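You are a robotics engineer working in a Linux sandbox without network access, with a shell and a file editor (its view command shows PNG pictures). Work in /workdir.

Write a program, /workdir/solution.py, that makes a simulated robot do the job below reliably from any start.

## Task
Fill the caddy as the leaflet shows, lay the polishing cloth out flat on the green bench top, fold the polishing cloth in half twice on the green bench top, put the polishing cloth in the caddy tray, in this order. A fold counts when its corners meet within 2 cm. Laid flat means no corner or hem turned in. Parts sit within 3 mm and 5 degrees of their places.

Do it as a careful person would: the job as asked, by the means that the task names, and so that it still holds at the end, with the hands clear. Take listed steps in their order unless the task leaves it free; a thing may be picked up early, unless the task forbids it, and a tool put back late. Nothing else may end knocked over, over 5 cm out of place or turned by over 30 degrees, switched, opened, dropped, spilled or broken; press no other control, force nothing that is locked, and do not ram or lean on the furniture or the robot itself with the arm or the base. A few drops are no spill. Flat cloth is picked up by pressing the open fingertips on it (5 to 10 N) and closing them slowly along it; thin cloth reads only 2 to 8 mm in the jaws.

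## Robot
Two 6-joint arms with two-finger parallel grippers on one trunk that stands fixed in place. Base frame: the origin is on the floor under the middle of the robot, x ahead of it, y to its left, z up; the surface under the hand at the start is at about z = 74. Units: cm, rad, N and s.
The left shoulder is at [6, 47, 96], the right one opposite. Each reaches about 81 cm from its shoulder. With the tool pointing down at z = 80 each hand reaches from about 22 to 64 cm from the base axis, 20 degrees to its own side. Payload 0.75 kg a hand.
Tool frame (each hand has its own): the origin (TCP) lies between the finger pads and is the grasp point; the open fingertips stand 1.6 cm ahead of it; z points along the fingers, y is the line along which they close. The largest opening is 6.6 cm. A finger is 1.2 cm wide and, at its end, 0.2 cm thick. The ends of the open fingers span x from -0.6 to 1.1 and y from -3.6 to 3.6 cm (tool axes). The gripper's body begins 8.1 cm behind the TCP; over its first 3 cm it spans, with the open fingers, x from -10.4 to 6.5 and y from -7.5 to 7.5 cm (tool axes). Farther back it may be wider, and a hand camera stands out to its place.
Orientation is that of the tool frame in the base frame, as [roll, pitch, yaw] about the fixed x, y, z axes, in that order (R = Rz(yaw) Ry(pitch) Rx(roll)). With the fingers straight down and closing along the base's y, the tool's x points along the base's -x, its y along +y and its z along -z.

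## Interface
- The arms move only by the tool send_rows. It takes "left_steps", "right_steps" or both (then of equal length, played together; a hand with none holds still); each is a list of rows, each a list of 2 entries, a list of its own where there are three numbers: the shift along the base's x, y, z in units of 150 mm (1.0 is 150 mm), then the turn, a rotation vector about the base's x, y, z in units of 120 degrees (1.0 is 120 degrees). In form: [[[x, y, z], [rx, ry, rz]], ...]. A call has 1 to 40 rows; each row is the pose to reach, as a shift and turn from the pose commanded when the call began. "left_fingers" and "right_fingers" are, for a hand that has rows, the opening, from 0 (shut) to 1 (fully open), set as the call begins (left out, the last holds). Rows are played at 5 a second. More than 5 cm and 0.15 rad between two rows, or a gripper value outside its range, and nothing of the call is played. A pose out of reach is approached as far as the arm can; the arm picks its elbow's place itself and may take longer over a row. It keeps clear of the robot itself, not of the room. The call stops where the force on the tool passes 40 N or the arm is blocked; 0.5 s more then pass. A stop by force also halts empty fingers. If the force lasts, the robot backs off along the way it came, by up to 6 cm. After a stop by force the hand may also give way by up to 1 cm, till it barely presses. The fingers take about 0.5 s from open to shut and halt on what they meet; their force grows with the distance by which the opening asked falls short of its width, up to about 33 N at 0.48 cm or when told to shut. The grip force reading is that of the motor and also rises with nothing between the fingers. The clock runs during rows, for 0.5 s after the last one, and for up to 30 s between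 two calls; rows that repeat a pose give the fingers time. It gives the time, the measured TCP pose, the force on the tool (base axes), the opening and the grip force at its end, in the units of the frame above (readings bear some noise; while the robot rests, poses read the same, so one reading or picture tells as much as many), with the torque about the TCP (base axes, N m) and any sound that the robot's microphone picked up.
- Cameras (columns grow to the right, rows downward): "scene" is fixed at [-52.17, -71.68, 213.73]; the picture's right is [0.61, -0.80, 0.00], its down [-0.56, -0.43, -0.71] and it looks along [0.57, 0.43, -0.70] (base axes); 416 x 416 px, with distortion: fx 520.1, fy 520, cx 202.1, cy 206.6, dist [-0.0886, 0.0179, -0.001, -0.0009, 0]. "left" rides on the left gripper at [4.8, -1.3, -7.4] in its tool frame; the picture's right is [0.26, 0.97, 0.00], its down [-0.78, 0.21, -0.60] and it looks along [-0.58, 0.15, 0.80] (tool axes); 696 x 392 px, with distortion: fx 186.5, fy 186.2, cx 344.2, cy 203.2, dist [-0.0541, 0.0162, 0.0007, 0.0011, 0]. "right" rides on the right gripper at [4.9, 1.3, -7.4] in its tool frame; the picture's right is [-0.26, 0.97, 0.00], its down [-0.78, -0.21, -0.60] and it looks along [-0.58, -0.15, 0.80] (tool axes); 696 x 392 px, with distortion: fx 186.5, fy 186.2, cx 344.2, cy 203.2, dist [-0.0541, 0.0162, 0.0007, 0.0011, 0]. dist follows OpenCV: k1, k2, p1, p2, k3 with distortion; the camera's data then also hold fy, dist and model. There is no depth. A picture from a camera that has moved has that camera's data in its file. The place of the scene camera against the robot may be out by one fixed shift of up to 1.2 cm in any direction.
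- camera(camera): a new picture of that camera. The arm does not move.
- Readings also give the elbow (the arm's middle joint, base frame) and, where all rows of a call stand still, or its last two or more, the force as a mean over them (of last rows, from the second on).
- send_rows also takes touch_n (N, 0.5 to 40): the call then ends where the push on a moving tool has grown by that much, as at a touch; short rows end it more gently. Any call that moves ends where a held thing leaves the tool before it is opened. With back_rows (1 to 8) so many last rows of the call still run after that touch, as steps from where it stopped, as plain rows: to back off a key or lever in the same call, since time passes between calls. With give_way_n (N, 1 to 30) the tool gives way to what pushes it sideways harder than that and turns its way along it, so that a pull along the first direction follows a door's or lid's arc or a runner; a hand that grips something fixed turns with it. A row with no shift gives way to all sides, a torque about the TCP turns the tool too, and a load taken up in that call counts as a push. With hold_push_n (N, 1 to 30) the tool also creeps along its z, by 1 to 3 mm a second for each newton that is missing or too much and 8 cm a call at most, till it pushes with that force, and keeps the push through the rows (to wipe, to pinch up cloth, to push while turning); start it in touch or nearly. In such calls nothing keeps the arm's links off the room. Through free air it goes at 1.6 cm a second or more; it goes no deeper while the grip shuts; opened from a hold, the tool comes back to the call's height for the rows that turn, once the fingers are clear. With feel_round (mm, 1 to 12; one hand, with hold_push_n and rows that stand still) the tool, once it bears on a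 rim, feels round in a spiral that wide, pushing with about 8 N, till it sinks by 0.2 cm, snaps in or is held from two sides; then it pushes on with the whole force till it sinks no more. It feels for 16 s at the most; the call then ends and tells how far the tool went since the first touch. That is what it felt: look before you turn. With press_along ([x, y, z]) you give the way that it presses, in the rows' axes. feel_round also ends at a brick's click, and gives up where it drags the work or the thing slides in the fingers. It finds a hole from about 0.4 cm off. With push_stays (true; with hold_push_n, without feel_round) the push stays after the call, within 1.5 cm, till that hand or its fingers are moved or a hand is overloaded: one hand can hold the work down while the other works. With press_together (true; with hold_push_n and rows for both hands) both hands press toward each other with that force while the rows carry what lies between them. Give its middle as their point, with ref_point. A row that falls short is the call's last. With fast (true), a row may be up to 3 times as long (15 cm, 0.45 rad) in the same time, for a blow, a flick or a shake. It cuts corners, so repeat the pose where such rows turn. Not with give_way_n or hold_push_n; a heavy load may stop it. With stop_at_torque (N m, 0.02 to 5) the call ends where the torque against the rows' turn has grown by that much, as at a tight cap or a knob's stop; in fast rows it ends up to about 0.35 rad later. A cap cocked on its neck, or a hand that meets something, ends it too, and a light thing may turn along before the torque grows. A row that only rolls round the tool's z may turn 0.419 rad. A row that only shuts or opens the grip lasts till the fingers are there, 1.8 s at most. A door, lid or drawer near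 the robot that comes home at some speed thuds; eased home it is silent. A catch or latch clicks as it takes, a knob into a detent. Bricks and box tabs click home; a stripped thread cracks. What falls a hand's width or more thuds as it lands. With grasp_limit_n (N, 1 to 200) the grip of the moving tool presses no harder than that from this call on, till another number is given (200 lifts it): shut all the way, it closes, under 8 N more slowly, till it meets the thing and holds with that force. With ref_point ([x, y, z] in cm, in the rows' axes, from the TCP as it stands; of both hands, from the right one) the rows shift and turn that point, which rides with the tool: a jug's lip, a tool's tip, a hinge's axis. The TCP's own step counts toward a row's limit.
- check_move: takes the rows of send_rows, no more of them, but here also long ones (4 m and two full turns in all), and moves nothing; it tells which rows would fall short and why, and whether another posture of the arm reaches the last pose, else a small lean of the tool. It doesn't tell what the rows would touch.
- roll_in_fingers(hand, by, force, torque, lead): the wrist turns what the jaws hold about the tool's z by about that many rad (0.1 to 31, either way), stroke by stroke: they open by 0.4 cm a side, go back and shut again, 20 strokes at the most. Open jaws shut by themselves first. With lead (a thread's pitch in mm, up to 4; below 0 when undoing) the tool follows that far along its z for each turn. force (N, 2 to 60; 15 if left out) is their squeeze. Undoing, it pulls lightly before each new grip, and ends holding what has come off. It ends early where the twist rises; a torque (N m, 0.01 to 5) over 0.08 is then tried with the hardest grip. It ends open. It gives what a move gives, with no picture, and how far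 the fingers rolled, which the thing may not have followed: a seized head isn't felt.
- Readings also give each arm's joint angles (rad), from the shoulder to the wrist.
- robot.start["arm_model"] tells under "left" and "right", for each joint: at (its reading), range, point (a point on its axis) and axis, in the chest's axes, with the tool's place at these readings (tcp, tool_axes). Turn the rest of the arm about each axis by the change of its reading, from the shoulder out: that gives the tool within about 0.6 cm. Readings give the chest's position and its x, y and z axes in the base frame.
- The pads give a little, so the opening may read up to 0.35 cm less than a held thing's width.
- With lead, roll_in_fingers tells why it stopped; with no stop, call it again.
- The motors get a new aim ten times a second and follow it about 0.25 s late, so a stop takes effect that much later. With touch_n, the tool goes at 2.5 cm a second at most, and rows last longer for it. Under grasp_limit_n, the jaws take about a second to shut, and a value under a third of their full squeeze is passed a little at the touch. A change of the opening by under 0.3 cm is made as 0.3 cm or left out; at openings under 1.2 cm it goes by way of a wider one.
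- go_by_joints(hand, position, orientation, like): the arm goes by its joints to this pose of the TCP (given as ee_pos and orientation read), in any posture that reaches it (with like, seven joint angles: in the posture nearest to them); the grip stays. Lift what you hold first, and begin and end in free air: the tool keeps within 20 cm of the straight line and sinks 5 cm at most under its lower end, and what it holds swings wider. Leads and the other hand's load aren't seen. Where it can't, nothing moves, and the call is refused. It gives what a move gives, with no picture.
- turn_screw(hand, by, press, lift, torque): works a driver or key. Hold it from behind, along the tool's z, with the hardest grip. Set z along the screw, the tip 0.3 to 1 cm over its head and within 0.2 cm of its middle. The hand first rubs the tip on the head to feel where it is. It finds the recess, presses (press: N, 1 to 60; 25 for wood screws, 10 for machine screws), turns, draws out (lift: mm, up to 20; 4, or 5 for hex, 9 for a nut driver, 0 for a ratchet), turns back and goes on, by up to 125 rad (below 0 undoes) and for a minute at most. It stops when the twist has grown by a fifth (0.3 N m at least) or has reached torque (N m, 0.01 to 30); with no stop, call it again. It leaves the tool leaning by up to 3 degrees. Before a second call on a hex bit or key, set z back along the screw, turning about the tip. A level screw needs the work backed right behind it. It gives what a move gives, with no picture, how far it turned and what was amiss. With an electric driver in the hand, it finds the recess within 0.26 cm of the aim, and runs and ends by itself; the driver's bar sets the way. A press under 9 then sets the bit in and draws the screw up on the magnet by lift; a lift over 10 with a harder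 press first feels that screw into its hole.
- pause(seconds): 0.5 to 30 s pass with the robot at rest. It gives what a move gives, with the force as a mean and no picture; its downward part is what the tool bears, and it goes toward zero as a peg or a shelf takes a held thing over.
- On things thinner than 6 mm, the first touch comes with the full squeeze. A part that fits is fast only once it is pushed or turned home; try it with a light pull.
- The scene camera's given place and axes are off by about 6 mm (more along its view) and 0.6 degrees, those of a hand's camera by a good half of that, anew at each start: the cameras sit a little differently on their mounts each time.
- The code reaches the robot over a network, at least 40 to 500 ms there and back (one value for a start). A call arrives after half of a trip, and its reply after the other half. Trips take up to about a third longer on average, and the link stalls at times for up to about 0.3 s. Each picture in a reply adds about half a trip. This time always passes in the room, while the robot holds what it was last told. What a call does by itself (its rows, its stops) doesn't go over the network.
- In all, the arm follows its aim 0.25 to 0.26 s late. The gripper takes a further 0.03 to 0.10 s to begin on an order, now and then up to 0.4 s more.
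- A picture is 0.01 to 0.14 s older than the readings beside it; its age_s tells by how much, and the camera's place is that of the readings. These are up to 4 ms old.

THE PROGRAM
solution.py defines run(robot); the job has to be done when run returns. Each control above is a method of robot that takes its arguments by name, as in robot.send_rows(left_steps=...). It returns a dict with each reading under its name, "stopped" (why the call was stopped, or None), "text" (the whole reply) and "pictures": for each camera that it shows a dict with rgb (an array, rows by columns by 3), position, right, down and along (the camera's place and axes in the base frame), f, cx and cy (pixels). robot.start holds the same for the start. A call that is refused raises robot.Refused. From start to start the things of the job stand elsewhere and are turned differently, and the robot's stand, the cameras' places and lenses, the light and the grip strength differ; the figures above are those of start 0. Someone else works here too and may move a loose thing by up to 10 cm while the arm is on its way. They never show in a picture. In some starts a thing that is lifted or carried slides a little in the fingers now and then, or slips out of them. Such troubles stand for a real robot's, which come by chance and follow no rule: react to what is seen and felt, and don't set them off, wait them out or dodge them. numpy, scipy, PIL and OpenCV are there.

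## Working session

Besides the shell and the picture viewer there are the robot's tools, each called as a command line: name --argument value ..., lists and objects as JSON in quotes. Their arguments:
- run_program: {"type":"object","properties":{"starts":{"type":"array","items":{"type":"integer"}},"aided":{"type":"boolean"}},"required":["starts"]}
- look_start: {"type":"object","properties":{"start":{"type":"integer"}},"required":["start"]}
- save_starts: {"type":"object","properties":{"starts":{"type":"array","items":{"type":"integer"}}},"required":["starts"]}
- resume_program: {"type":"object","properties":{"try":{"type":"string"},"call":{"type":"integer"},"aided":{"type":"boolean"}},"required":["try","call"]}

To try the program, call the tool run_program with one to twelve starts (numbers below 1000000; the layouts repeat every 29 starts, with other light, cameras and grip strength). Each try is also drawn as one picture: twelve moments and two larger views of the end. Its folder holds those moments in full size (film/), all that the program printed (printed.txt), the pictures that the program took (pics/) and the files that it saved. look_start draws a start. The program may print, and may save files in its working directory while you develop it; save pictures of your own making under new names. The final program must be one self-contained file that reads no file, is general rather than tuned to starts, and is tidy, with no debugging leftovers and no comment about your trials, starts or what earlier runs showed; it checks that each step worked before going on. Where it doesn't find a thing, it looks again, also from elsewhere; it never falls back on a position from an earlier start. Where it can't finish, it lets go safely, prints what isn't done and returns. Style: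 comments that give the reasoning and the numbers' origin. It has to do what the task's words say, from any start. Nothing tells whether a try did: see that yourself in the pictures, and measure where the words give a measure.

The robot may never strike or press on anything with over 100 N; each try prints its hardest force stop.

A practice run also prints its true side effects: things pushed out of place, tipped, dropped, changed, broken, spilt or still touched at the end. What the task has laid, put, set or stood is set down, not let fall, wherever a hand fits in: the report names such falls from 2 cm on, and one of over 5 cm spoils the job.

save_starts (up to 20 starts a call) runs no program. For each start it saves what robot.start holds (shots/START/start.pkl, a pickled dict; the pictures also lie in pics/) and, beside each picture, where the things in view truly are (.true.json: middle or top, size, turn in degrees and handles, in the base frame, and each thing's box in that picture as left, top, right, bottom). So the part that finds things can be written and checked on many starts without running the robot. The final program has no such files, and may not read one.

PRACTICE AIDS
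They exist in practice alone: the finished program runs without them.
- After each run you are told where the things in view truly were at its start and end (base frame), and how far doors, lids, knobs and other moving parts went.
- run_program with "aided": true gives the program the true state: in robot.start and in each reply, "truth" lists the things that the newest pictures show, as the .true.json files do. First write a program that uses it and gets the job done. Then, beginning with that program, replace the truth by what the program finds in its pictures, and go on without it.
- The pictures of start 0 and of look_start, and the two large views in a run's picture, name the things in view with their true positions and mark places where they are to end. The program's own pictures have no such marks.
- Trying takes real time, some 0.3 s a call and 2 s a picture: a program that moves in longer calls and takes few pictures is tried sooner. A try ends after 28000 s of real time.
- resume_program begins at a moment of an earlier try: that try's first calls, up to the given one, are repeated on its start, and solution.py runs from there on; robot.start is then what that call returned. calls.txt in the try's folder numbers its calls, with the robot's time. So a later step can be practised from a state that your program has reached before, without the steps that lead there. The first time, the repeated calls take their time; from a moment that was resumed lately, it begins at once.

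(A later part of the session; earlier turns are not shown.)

```bash
cd /workdir; ls src tmp | head -120; wc -l src/*.py
```

```text
src:
a_geom.py
b_view.py
c_caddy.py
cam.py
d_bottle.py
dbg.py
e_scene.py
expbase.py
f_plan.py
g_work.py
h_fill.py
i_cloth.py
j_hands.py
k_spread.py
kin.py
l_fold.py

tmp:
a2.py
a3.py
a4.py
after.py
b1.py
b2.py
b3.py
b4.py
bot8.pkl
c1.py
c2.py
cal8.pkl
dev.py
e.py
e10.py
e11.py
e12.py
e13.py
e14.py
e15.py
e16.py
e17.py
e18.py
e19.py
e2.py
e3.py
e4.py
e5.py
e6.py
e7.py
e8.py
e9.py
end.png
f1.py
f2.py
f3.py
grid.py
h1.py
h2.py
j1.py
j2.py
j3.py
j4.py
k1.py
k2.py
k3.py
l1.py
l2.py
last.py
ls.py
m0.png
m1.py
m12.png
m18.png
m2.py
m24.png
m6.png
mock.py
mock2.py
mock3.py
mock4.py
mock5.py
mock6.py
mock7.py
mockrun.py
mont.py
near.py
o1.txt
o2.txt
p1.py
pics.py
plot.py
r.py
reg0.pkl
reg0.py
s1.py
s2.py
t1.py
tops.py
v.png
v1.png
v2.png
w.png
x.py
y.py
   363 src/a_geom.py
   163 src/b_view.py
   180 src/c_caddy.py
    24 src/cam.py
   339 src/d_bottle.py
    73 src/dbg.py
   143 src/e_scene.py
    37 src/expbase.py
   167 src/f_plan.py
   133 src/g_work.py
   212 src/h_fill.py
   147 src/i_cloth.py
   301 src/j_hands.py
   298 src/k_spread.py
    33 src/kin.py
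   109 src/l_fold.py
  2722 total
```

```bash
cd /workdir; cat src/a_geom.py src/j_hands.py
```

```text
from itertools import product

import cv2
import numpy as np
from scipy.ndimage import gaussian_filter, gaussian_filter1d
from scipy.optimize import least_squares
from scipy.spatial.transform import Rotation

# Lengths are in cm and angles in rad unless a name or a comment says degrees.

BENCH_Z = 74.0                        # the bench top, from the robot's description
UP = np.array([0.0, 0.0, 1.0])


class Trouble(Exception):
    """A step that could not be done, with the reason."""


# ---------------------------------------------------------------- geometry

def rot_x(a):
    c, s = np.cos(a), np.sin(a)
    return np.array([[1, 0, 0], [0, c, -s], [0, s, c]])


def rot_y(a):
    c, s = np.cos(a), np.sin(a)
    return np.array([[c, 0, s], [0, 1, 0], [-s, 0, c]])


def rot_z(a):
    c, s = np.cos(a), np.sin(a)
    return np.array([[c, -s, 0], [s, c, 0], [0, 0, 1]])


def rot_of(vector):
    return cv2.Rodrigues(np.asarray(vector, float))[0]


def vector_of(rot):
    return Rotation.from_matrix(rot).as_rotvec()


def wrap(a, period=2 * np.pi):
    return (a + period / 2) % period - period / 2


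def norm(v):
    return np.linalg.norm(v, axis=-1)


def unit(v):
    v = np.asarray(v, float)
    return v / (norm(v)[..., None] + 1e-12)


def heading(v):
    return np.arctan2(v[1], v[0])


def flat(angle):
    """The level unit vector with this heading."""
    return np.array([np.cos(angle), np.sin(angle), 0.0])


def at_height(p, z):
    return np.array([p[0], p[1], z], float)


def turn_onto(a, b):
    """The least rotation that takes the unit vector a to b."""
    return rot_of(unit(np.cross(a, b)) * np.arctan2(norm(np.cross(a, b)), a @ b))


def frame_of(axis):
    """A rotation that takes the upward direction to the axis and keeps y level."""
    return rot_z(heading(axis)) @ rot_y(np.arccos(np.clip(axis[2], -1, 1)))


def tool(yaw, tilt=0.0, roll=0.0):
    """Fingers down, raised by tilt toward the heading yaw, then rolled about themselves.

    Without roll the jaws close level and across that heading, and the camera is behind them.
    """
    return rot_z(yaw) @ rot_y(-tilt) @ np.diag([-1.0, 1.0, -1.0]) @ rot_z(roll)


def aimed(target, distance, yaw, tilt, roll=0.0):
    """The tool pose that points at the target, which the camera then sees clear of the fingers."""
    rot = tool(yaw, np.radians(tilt), np.radians(roll))
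    return np.asarray(target, float) - rot[:, 2] * distance, rot


def lifted(pose, height):
    return pose[0] + UP * height, pose[1]


def blend(a, b, t):
    """The pose (position, rotation) a share t of the way from a to b."""
    return a[0] + (b[0] - a[0]) * t, rot_of(vector_of(b[1] @ a[1].T) * t) @ a[1]


def given_pose(picture):
    """A camera's position and axes (right, down, along) as its picture gives them."""
    axes = np.array([picture["right"], picture["down"], picture["along"]], float).T
    return np.array(picture["position"], float), Rotation.from_matrix(axes).as_matrix()


def eased(count):
    """Shares of a way for count rows: slow at both ends, so the soft joints don't overshoot."""
    speed = np.minimum(1.0, np.minimum(np.arange(1, count + 1) / 2, np.arange(count, 0, -1) / 3))
    return np.cumsum(speed) / speed.sum()


# ---------------------------------------------------------------- arms

# Link lengths as robot.start["arm_model"] gives them.
UPPER_ARM = np.array([5.955, 0.0, 30.0])
FOREARM, WRIST_TO_TCP = 30.0, 20.0
LINK_TO_TOOL = np.array([[0.0, 0.0, 1.0], [0.0, 1.0, 0.0], [-1.0, 0.0, 0.0]])
TIP = 1.6                             # the fingertips stand this far ahead of the TCP
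MAX_OPENING = 6.6
# Half the width of each joint's friction band: how far the command must lead before it moves.
FRICTION = np.radians([0.11, 0.9, 0.43, 0.15, 0.15, 0.12])


class Arm:
    """One arm: its kinematics, its state and the corrections found for its readings."""

    def __init__(self, name, start):
        self.name = name
        self.side = 1.0 if name == "left" else -1.0
        model = start["arm_model"][name]
        self.shoulder = np.array(start["chest position"]) + model["point"][1]
        self.limits = np.delete(np.array(model["range"]), 2, axis=0)    # the third is a dummy
        self.offsets = np.zeros(6)    # true joint angles less the read ones
        self.mount = np.zeros(6)      # shift and turn of the camera on its mount (tool axes)
        self.friction = FRICTION.copy()
        self.lead = np.zeros(6)       # the side of its friction band on which each joint rests
        self.read(start)
        self.command = self.forward(self.q)
        self.goal = self.pose
        (p, rot), (eye, axes) = self.pose, given_pose(start["pictures"][name])
        self.eye = (rot.T @ (eye - p), rot.T @ axes)      # the camera's given place on the tool

    def links(self, q):
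        """Elbow, wrist, TCP and the tool's rotation at the joint angles q."""
        turn = -self.side
        rot = rot_z(turn * q[0]) @ rot_y(q[1])
        elbow = self.shoulder + rot @ UPPER_ARM
        rot = rot @ rot_y(q[2] - np.pi / 2)
        wrist = elbow + rot[:, 0] * FOREARM
        rot = rot @ rot_x(turn * q[3]) @ rot_y(q[4]) @ rot_x(turn * q[5])
        return elbow, wrist, wrist + rot[:, 0] * WRIST_TO_TCP, rot @ LINK_TO_TOOL

    def forward(self, q):
        return self.links(q)[2:]

    def camera(self, q):
        """The true pose of the hand's camera at the joint readings q."""
        p, rot = self.forward(q + self.offsets)
        return p + rot @ (self.eye[0] + self.mount[:3]), rot @ rot_of(self.mount[3:]) @ self.eye[1]

    def inverse(self, pose, like=None):
        """Joint angles for a pose, elbow up and the wrist nearest to like; None out of reach."""
        turn = -self.side
        w = pose[0] - pose[1][:, 2] * WRIST_TO_TCP - self.shoulder
        out, upper = np.hypot(w[0], w[1]), norm(UPPER_ARM)
        cosine = (upper ** 2 + w @ w - FOREARM ** 2) / (2 * upper * norm(w))
        if abs(cosine) > 1:
            return None
        rise = np.arctan2(w[2], out) + np.arccos(cosine)
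        fore = np.arctan2(w[2] - upper * np.sin(rise), out - upper * np.cos(rise))
        q1 = np.pi / 2 - np.arctan2(UPPER_ARM[0], UPPER_ARM[2]) - rise
        m = (rot_z(heading(w)) @ rot_y(-fore)).T @ pose[1] @ LINK_TO_TOOL.T
        q = np.array([turn * heading(w), q1, np.pi / 2 - fore - q1,
                      turn * np.arctan2(m[1, 0], -m[2, 0]), np.arccos(np.clip(m[0, 0], -1, 1)),
                      turn * np.arctan2(m[0, 1], m[0, 2])])
        flipped = np.r_[q[:3], wrap(q[3] + np.pi), -q[4], wrap(q[5] + np.pi)]
        if like is None:              # the forearm rolled as little as possible
            return q if abs(q[3]) <= np.pi / 2 else flipped
        return min((q, flipped), key=lambda c: np.abs(c - like).sum())

    def within_limits(self, q):
        """Whether joint angles keep 1 cm from the stretched arm, and a margin to the limits."""
        return q[2] > 0.55 and np.all(q > self.limits[:, 0] + 0.1) and np.all(q < self.limits[:, 1] - 0.1)

    def reaches(self, pose, like=None):
        q = self.inverse(pose, like)
        return q is not None and self.within_limits(q)

    def read(self, reply):
        value = lambda key: reply[self.name + "_" + key]
        self.q = np.delete(np.array(value("joint angles")), 2)
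        # The pose is read more finely than the angles are, so the angles are refined from it.
        fine = self.inverse((np.array(value("ee_pos")),
                             Rotation.from_euler("xyz", value("orientation")).as_matrix()), self.q)
        if fine is not None and np.abs(fine - self.q).max() < 0.006:
            self.q = fine
        self.width = value("gripper_width")
        self.grip = value("grip_force")
        self.force = np.array(value("force"))

    @property
    def angles(self):
        return self.q + self.offsets

    @property
    def pose(self):
        """Where the tool truly is, as far as the calibration knows."""
        return self.forward(self.angles)

    def bearing(self, point):
        return heading(point - self.shoulder)

    def line(self, *poses, speed=15.0):
        """Joint angles, one set a row, for straight moves through the poses at speed cm/s."""
        poses = [self.goal, *poses]
        spans = [max(norm(b[0] - a[0]) / (speed / 5), norm(vector_of(b[1] @ a[1].T)) / 0.11, 1e-6)
                 for a, b in zip(poses, poses[1:])]
        ends = np.r_[0, np.cumsum(spans)]
        path = []
        for t in eased(int(np.ceil(ends[-1] + 1.5)) if ends[-1] > 0.3 else 1) * ends[-1]:
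            i = min(np.searchsorted(ends, t, "right"), len(spans)) - 1
            path.append(blend(poses[i], poses[i + 1], (t - ends[i]) / spans[i]))
        return self.follow(path)

    def follow(self, poses):
        path, q = [], self.angles
        for pose in poses:
            q = self.inverse(pose, q)
            if q is None:
                raise Trouble(f"the {self.name} hand can't reach {np.round(pose[0])}")
            path.append(q)
        return path

    def swing(self, *poses, speed=18.0):
        """Like line, but straight in the joints: safe through the wrist's singular posture."""
        qs = [self.angles] + [self.inverse(pose) for pose in poses]
        if any(q is None for q in qs):
            raise Trouble(f"the {self.name} hand can't reach {np.round(poses[-1][0])}")
        dense = np.vstack([np.linspace(a, b, 20)[:-1] for a, b in zip(qs, qs[1:])] + [qs[-1]])
        way = [self.forward(q) for q in dense]
        ends = np.r_[0, np.cumsum([max(norm(b[0] - a[0]) / (speed / 5), np.abs(dq).max() / 0.2,
                                       norm(vector_of(b[1] @ a[1].T)) / 0.11, 1e-6)
                                   for a, b, dq in zip(way, way[1:], np.diff(dense, axis=0))])]
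        shares = eased(int(np.ceil(ends[-1] + 1.5))) * ends[-1]
        return list(np.array([np.interp(shares, ends, column) for column in dense.T]).T)

    def commands(self, path):
        """The poses to command for a path: each joint is led by its friction band."""
        out, before = [], self.angles
        for q in path:
            moving = np.abs(q - before) > 4e-4
            self.lead = np.where(moving, np.sign(q - before), self.lead)
            before = np.where(moving, q, before)
            out.append(self.forward(q - self.offsets + self.friction * self.lead))
        return out

    def resync(self):
        """Take the command to be what it must be if the arm rests freely where it is read."""
        self.command = self.forward(self.q + self.friction * self.lead)


class Rig:
    """The robot's calls, in true poses."""

    def __init__(self, robot):
        self.robot = robot
        self.left, self.right = Arm("left", robot.start), Arm("right", robot.start)
        self.arms = (self.left, self.right)

    def update(self, reply):
        for arm in self.arms:
            arm.read(reply)

    def play(self, paths, opening=None, hold=0, free=True, **options):
        """Play {arm: path} together and return why the robot stopped, or None.

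        opening is {arm: cm}; hold repeats the last row; free=False says that the hand may
        lean on something, so that where it rests tells nothing about its command.
        """
        count = max(len(path) for path in paths.values())
        plans = {}
        for arm, path in paths.items():
            path = np.array([arm.angles, *path])
            shares = np.linspace(0, len(path) - 1, count + 1)[1:]
            rows = np.array([np.interp(shares, np.arange(len(path)), c) for c in path.T]).T
            plans[arm] = [arm.command] + arm.commands(rows)
            arm.goal = arm.forward(rows[-1])
        # A row may be 5 cm and 0.15 rad long at most; longer ones are cut for both hands alike.
        cuts = [max(int(max(norm(p[i + 1][0] - p[i][0]) / 4.9,
                            norm(vector_of(p[i + 1][1] @ p[i][1].T)) / 0.147)) + 1
                    for p in plans.values()) for i in range(count)]
        for arm, p in plans.items():
            plans[arm] = [blend(p[i], p[i + 1], (k + 1) / n)
                          for i, n in enumerate(cuts) for k in range(n)] + p[-1:] * hold
        for arm, cm in (opening or {}).items():
            options[arm.name + "_fingers"] = float(np.clip(cm / MAX_OPENING, 0, 1))
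        stopped = None
        for first in range(0, sum(cuts) + hold, 40):
            for arm, plan in plans.items():
                chunk, (p0, rot0) = plan[first:first + 40], arm.command
                options[arm.name + "_steps"] = [
                    [((p - p0) / 15).tolist(), (vector_of(rot @ rot0.T) / np.radians(120)).tolist()]
                    for p, rot in chunk]
                arm.command = chunk[-1]
            reply = self.robot.send_rows(**options)
            self.update(reply)
            stopped = reply["stopped"] or ("out of reach" if "out of reach" in reply["text"] else None)
            if stopped:
                break
        for arm in plans:
            if free or stopped:
                arm.resync()
            if stopped:
                arm.goal = arm.pose
        return stopped

    def look(self, arm=None):
        """A new picture from an arm's camera, or from the scene camera."""
        name = arm.name if arm else "scene"
        return View(self.robot.camera(camera=name)["pictures"][name], arm)

    def move(self, arm, *poses, speed=15.0, opening=None, **options):
        return self.play({arm: arm.line(*poses, speed=speed)},
                         None if opening is None else {arm: opening}, **options)

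    def swing(self, arm, *poses, speed=18.0, opening=None, **options):
        return self.play({arm: arm.swing(*poses, speed=speed)},
                         None if opening is None else {arm: opening}, **options)

    def jaws(self, arm, opening, rows=3, **options):
        """Open or shut the jaws with the command left as it is."""
        reply = self.robot.send_rows(**{
            arm.name + "_steps": [[[0, 0, 0], [0, 0, 0]]] * rows,
            arm.name + "_fingers": float(np.clip(opening / MAX_OPENING, 0, 1))}, **options)
        self.update(reply)

    def settle(self, arm, pose, tolerance=0.1, tries=4):
        """Correct the last millimetres, in free air, till the tool is at the pose."""
        for _ in range(tries):
            now = arm.pose
            if norm(now[0] - pose[0]) + 8 * norm(vector_of(now[1] @ pose[1].T)) < tolerance:
                break
            before, aim, lead = arm.angles, arm.follow([pose])[0], arm.lead
            aim = np.where(np.abs(aim - before) > 0.001, aim, before)
            if self.play({arm: [aim]}, hold=1):
                break
            # A joint that turned round and went too far has less friction than was thought.
            over = (arm.angles - aim) * arm.lead * (arm.lead == -lead)
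            arm.friction = np.clip(arm.friction - 0.3 * over, 0.2 * FRICTION, 1.4 * FRICTION)
            arm.resync()
        arm.goal = pose

    def shut(self, arm):
        """Shut the jaws and wait till they have come to rest."""
< truncated lines 358-405 >
...                                          (0.38, 0.16, 0.25), (0.17, 0.05, 0.08))]


class Pinch:
    """One hand pinching the cloth near a point of its outline, where the cloth runs inward.

    With both fingertips on the cloth, the top layer comes up as a pleat. With a dip, the hand
    leans so that only its outer fingertip is down, beside the edge: that scoops up all layers.
    """

    def __init__(self, arm, tip, inward, spot, yaw, opening, dip=0.0, lean=0.0):
        self.arm, self.tip, self.inward, self.spot = arm, tip, inward, at_height(spot, TOUCH_Z)
        self.yaw, self.opening, self.dip, self.lean = yaw, opening, dip, lean
        across = flat(yaw + np.pi / 2)
        self.across = across if across @ inward > 0 else -across
        self.fingers = self.spot + np.outer([1, -1], self.across) * opening / 2      # inner, outer
        # The place on the flat cloth that the shut fingertips hold.
        self.hold = at_height(self.spot if dip else self.fingers[0], BENCH_Z)
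        # To reach farther, the hand tilts about the jaws' line, which keeps the fingertips' heights.
        bearing = arm.bearing(spot)
        for self.tilt in np.arange(lean, 0.85, 0.07):
            rot = rot_of(np.cross(self.across, UP) * dip) @ tool(yaw, self.tilt * np.sign(np.cos(yaw - bearing)))
            self.pose = on_tips(self.spot + UP * max(np.sin(dip) * opening / 2 - 0.1, 0), rot)
            if arm.reaches(lifted(self.pose, 6)) and arm.reaches((self.pose[0] + 0.5 * flat(bearing), self.pose[1])):
                break

    def moved(self, tip, inward=None):
        """The same pinch for the cloth lying with its tip elsewhere, and perhaps turned."""
        turn = 0.0 if inward is None else heading(inward) - heading(self.inward)
        return Pinch(self.arm, tip, rot_z(turn) @ self.inward, tip + rot_z(turn) @ (self.spot - self.tip),
                     self.yaw + turn, self.opening, self.dip, self.lean)


class Handling:
    """Looking at the cloth, pinching it up, carrying it and letting it go."""

    def __init__(self, work):
        self.work, self.rig, self.scene = work, work.rig, work.scene
        self.left, self.right = work.left, work.right

    def view_of(self, arm, target, distance=42):
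        """A picture with the target in the middle of the part that the fingers leave free."""
        bearing = arm.bearing(target)
        target = at_height(target, BENCH_Z) - flat(bearing) * 0.07 * distance
        for tilt in (5, 15, 25, 35, 45, 55, 65):
            pose = aimed(target, distance, bearing, tilt)
            if arm.reaches(pose):
                break
        self.work.go(arm, pose, opening=0, speed=26)
        self.rig.last_view = self.rig.look(arm); return self.rig.last_view  # say(
        return self.rig.look(arm)

    def survey(self, near):
        """The cloth's outline, from as many views as it takes to see all of it."""
        views, targets = [], []
        elsewhere = [np.array([x, self.scene.caddy[1] + y, BENCH_Z]) for y in (-50, -28, -72) for x in (36, 56)]
        for _ in range(8):
            targets.append(at_height(near, BENCH_Z))
            views.append(self.view_of(self.right, near))
            outline = Outline(views, self.scene)
            unseen = outline.points[outline.hidden] if outline.area > 40 else np.array(elsewhere)
            gaps = norm(unseen[:, None] - targets).min(1)
            if gaps.max(initial=0) < 5:
                break
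            # Aimed beyond the hidden stretch, the next view shows what the cloth has there.
            near = unseen[gaps.argmax()] + 4 * unit(unseen[gaps.argmax()] - outline.middle) * (outline.area > 40)
        outline.views = views  # say(
        if outline.area <= 40:
            raise Trouble("the cloth was not found on the bench")
        return outline

    def rate(self, pinch):
        """How awkward a pinch is; infinite if it can't be made."""
        cost = 0.5 * posture_cost(pinch.arm, pinch.pose, 6, 0.22) + 1.5 * pinch.tilt
        cost += 0.15 * abs(wrap(pinch.yaw - pinch.arm.bearing(pinch.spot)))
        if not np.isfinite(cost) or pinch.fingers[:, 0].min() < self.scene.front + 0.5:
            return np.inf
        balls = hand_balls(pinch.opening)
        gap = self.scene.clearance([lifted(pinch.pose, 0.5)], balls[balls[:, 2] < -0.9])[0]
        return cost if gap > 0.8 and self.scene.caddy_distance(pinch.fingers).min() > 1.2 else np.inf

    def choices(self, arm, tip, inward, spots, opening=PINCH, ending=None):
        """(cost, pinch) for each of (spot, the jaws' line, cost), with the hand either way round.

        ending is the tip and inward direction that the cloth is to be laid down with.
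        """
        found = []
        for spot, across, cost in spots:
            for side in (1, -1):
                pinch = Pinch(arm, tip, inward, spot, heading(across) + side * np.pi / 2, opening)
                total = cost + self.rate(pinch) + (self.rate(pinch.moved(*ending)) if ending else 0)
                if np.isfinite(total):
                    # It should be possible still if the cloth is found a little farther away.
                    found.append((total + min(self.rate(pinch.moved(tip + 1.5 * flat(arm.bearing(tip)))), 3.0), pinch))
        return found

    def at_corner(self, arm, outline, tip, inward, inset=INSET):
        """The choices with both fingertips on a corner; along its diagonal they often slide over it."""
        near = (tip + grid(*[np.arange(-9, 9.1, 0.2)] * 2, 0.0)).reshape(-1, 3)
        spots = []
        for turn in np.arange(-1.6, 1.3, 0.4):
            across = flat(heading(inward) + turn)
            fingers = near + across * PINCH / 2 * np.array([1, -1])[:, None, None]
            depth = np.minimum(outline.depth(fingers), fingers[..., 0] - self.scene.front).min(0)
            spot = near[(norm(near - tip) + 10 * np.maximum(0.7 * inset - depth, 0)).argmin()]
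            spots.append((spot, across, abs(abs(turn) - 0.8)))
        return self.choices(arm, tip, inward, spots)

    @staticmethod
    def best_of(*choices, beside=None):
        """The best pinches, one from each hand's choices, that keep the hands clear of each other."""
        for picks in sorted(product(*choices), key=lambda picks: sum(cost for cost, _ in picks)):
            poses = [pinch.pose for _, pinch in picks] + ([beside] if beside else [])
            if len(poses) < 2 or min(hands_gap(lifted(poses[0], up), poses[1]) for up in (-2, 2)) > 3:
                return [pinch for _, pinch in picks]
        raise Trouble("the hands can't reach the cloth")

    def hover(self, pinch, height=6):
        self.work.go(pinch.arm, self.scene.raised(pinch.arm, pinch.pose, height), opening=pinch.opening)
        return self.rig.look(pinch.arm)

    def press(self, pinches, opened, rows, slide=0.0, dips=(0.0, 0.0)):
        """Bear on the bench with the jaws set to a share of their opening, sliding outward by slide.

        The hands lean farther outward by dips, about their wrists, whose joints stick least.
        """
        options = dict(PRESS)
        for pinch, dip in zip(pinches, dips):
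            turn = np.cross(pinch.across, UP) * dip
            shift = np.cross(turn, pinch.pose[1][:, 2] * WRIST_TO_TCP)
            options[pinch.arm.name + "_steps"] = [
                [((shift - slide * pinch.across * min(row / 3, 1)) / 15).tolist(), (turn / np.radians(120)).tolist()]
                for row in range(1, rows + 1)]
            options[pinch.arm.name + "_fingers"] = min(opened * pinch.opening / MAX_OPENING, 1.0)
        self.rig.update(self.rig.robot.send_rows(**options))
        for pinch in pinches:
            pinch.arm.lead = np.zeros(6)
            pinch.arm.resync()
            pinch.arm.goal = pinch.arm.pose

    def lines(self, ways, speed, **options):
        """Straight moves of the hands in step, as {arm: [poses]}."""
        return self.rig.play({arm: arm.line(*poses, speed=speed) for arm, poses in ways.items()}, **options)

    def touch_down(self, pinches):
        """Come down onto the cloth from 1.2 cm above; creeping alone, a joint might stick."""
        if not all(np.isfinite(posture_cost(p.arm, p.pose, 0, 0.18)) for p in pinches):
            raise Trouble("the cloth is out of reach")
        self.lines({p.arm: [lifted(p.pose, 1.2)] for p in pinches}, 9, hold=1)
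        for pinch in pinches:
            self.rig.settle(pinch.arm, lifted(pinch.pose, 1.2), 0.25, 2)
        self.lines({p.arm: [lifted(p.pose, -0.15)] for p in pinches}, 4, hold=1, free=False)

    def level(self, pinches, opened, bias=0.0):
        """Bear on the bench with both fingertips: a degree off level, one is above the thin cloth."""
        for rows in (4, 3, 3, 3):
            lines = [p.arm.pose[1][:, 1] * np.sign(p.arm.pose[1][:, 1] @ p.across) for p in pinches]
            lacks = np.array([p.dip + bias - np.arcsin(line[2]) for p, line in zip(pinches, lines)])
            say("   level", np.degrees(lacks))
            if rows == 3 and np.abs(lacks).max() < 0.005:
                break
            self.press(pinches, opened, rows, dips=lacks * (np.abs(lacks) > 0.003))

    def pinch_up(self, *pinches, bias=0.0):
        """Press the open fingertips down, shut them along the cloth and tell whether they hold it."""
        self.touch_down(pinches)
        if pinches[0].dip:
            self.press(pinches, 1, 5)
        else:
            self.level(pinches, 1, bias)
        say("  pressed", [(p.arm.pose[0] - p.pose[0], p.arm.force[2]) for p in pinches])
        self.press(pinches, 0, 4)
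        say("  shut", [(p.arm.pose[0] - p.pose[0], p.arm.width, p.arm.grip) for p in pinches])
        self.lines({p.arm: [lifted(p.pose, 2.2)] for p in pinches}, 6, hold=1)
        if pinches[0].dip: [self.rig.look(p.arm) for p in pinches]  # say(
        say("  up", [p.arm.width for p in pinches], self.rig.robot.t, true_cloth(self))
        return all(self.holds(pinch.arm) for pinch in pinches)

    def take(self, pinch, outline, radius=5.0):
        """Make a pinch where the hand's own camera shows its place to be, and return it."""
        planned = pinch
        for bias in BIASES:
            shift, fit = outline.shift_in(self.hover(pinch), planned.tip, radius, pinch.tip - planned.tip)
            pinch = planned.moved(planned.tip + shift)
            say("  hover", pinch.arm.name, self.rig.robot.n, shift[:2], fit, "yaw", np.degrees([pinch.yaw, pinch.tilt, heading(pinch.across) - heading(pinch.inward)]).round(), true_tip(self, pinch.tip))
            if fit < 0.3:
                raise Trouble("the cloth is not where it was")
            if self.pinch_up(pinch, bias=bias):
                return pinch
        raise Trouble("the cloth couldn't be pinched up")

    @staticmethod
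    def holds(arm):
        """Empty jaws read 0.00 and one layer of the cloth 0.06 cm."""
        return 0.03 < arm.width < 2.5

    @staticmethod
    def holding(arm, spot, yaw, lean):
        """Joint angles that bring the fingertips to the spot, tilted by lean or as the reach asks, or None."""
        bearing = arm.bearing(spot)
        best = (np.inf, None)
        for tilt in np.arange(lean, 1.9, 0.05):
            # Kept in the arm's own plane, the hand passes smoothly through the straight wrist.
            rot = tool(bearing, tilt, np.clip(wrap(bearing - yaw), -2.7, 2.7))
            q = arm.inverse((spot - rot[:, 2] * TIP, rot))
            if q is not None and arm.within_limits(q):
                best = min(best, (tilt + 4 * max(0.7 - q[2], 0), q), key=lambda b: b[0])
        return best[1]

    def carry(self, ways, speed=14.0, hold=1, lean=0.0):
        """Lead the hands in step along {arm: [(fingertips' spot, heading), ...]}."""
        qs = {}
        for arm, way in ways.items():
            keys = np.array([[*spot, arm.bearing(spot) + wrap(turn - arm.bearing(spot)), lean]
                             for spot, turn in [(tips_of(arm.pose), yaw_of(arm.pose[1])), *way]])
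            keys[0, 4] = max(np.arccos(np.clip(-arm.pose[1][2, 2], -1, 1)), lean)
            dense = np.vstack([np.linspace(a, b, 9)[1:] for a, b in zip(keys, keys[1:])])
            path = [self.holding(arm, key[:3], *key[3:]) for key in dense]
            if any(q is None for q in path):
                raise Trouble(f"the {arm.name} hand can't reach as far as the cloth is to go")
            qs[arm] = np.array([arm.angles] + path)
        spans = [[max(norm(b[0] - a[0]) / (speed / 5), norm(vector_of(b[1] @ a[1].T)) / 0.11, 1e-6)
                  for a, b in zip(map(arm.forward, q), map(arm.forward, q[1:]))] for arm, q in qs.items()]
        ends = np.r_[0, np.cumsum(np.max(spans, axis=0))]
        shares = np.pad(np.linspace(0, ends[-1], int(ends[-1]) + 2), (3, 4), "edge")
        # Averaged over a second, the hanging cloth's period, the way doesn't set it swinging.
        paths = {arm: np.array([np.convolve(np.interp(shares, ends, column), [0.2] * 5, "valid")
                                for column in q.T]).T for arm, q in qs.items()}
        for _ in range(3):
            stopped = self.rig.play(paths, hold=hold)
            if stopped: say("  carry stopped", stopped, [(a.pose[0], a.q, a.force) for a in ways])
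            if stopped != "out of reach":
                break
            # A row that falls short ends its call, but the way can be taken up from there.
            done = sum(norm((path - arm.angles)[:, [0, 1, 2, 4]]) for arm, path in paths.items()).argmin()
            paths = {arm: path[min(done + 1, len(path) - 1):] for arm, path in paths.items()}
        if stopped and any(norm(arm.pose[0] - arm.forward(q[-1])[0]) > 1.5 for arm, q in qs.items()):
            raise Trouble(f"the hands were stopped: {stopped}")
        if not all(self.holds(arm) for arm in ways):
            raise Trouble("the cloth has slipped out")

    def undo(self, *pinches):
        """Set pinches down where they belong and open them while pressing, which draws the pleat out.

        The shut jaws hold the cloth where the inner fingertip took it, so that one is to stay put.
        """
        shut = [pinch.moved(pinch.tip + pinch.fingers[0] - pinch.spot) for pinch in pinches]
        self.touch_down(shut)
        self.level(shut, 0)
        self.press(shut, 1.1, 5, slide=0.5 + shut[0].opening / 2)
        say("  undone", [(p.arm.pose[0] - p.pose[0], p.arm.width) for p in pinches])
        self.lines({p.arm: [self.scene.raised(p.arm, p.arm.pose, 7)] for p in shut}, 10)

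    def release(self, outwards, opening=2.4):
        """Open {arm: shift} and draw back by that much, which lays the pinched fold over."""
        for arm in outwards:
            self.rig.jaws(arm, opening)
        self.rig.play({arm: arm.swing(*[self.scene.raised(arm, (arm.goal[0] + way * out, arm.goal[1]), up)
                                        for out, up in ((0.6, 0.1), (1, 0.6), (1, 7))], speed=8)
                       for arm, way in outwards.items()})
```

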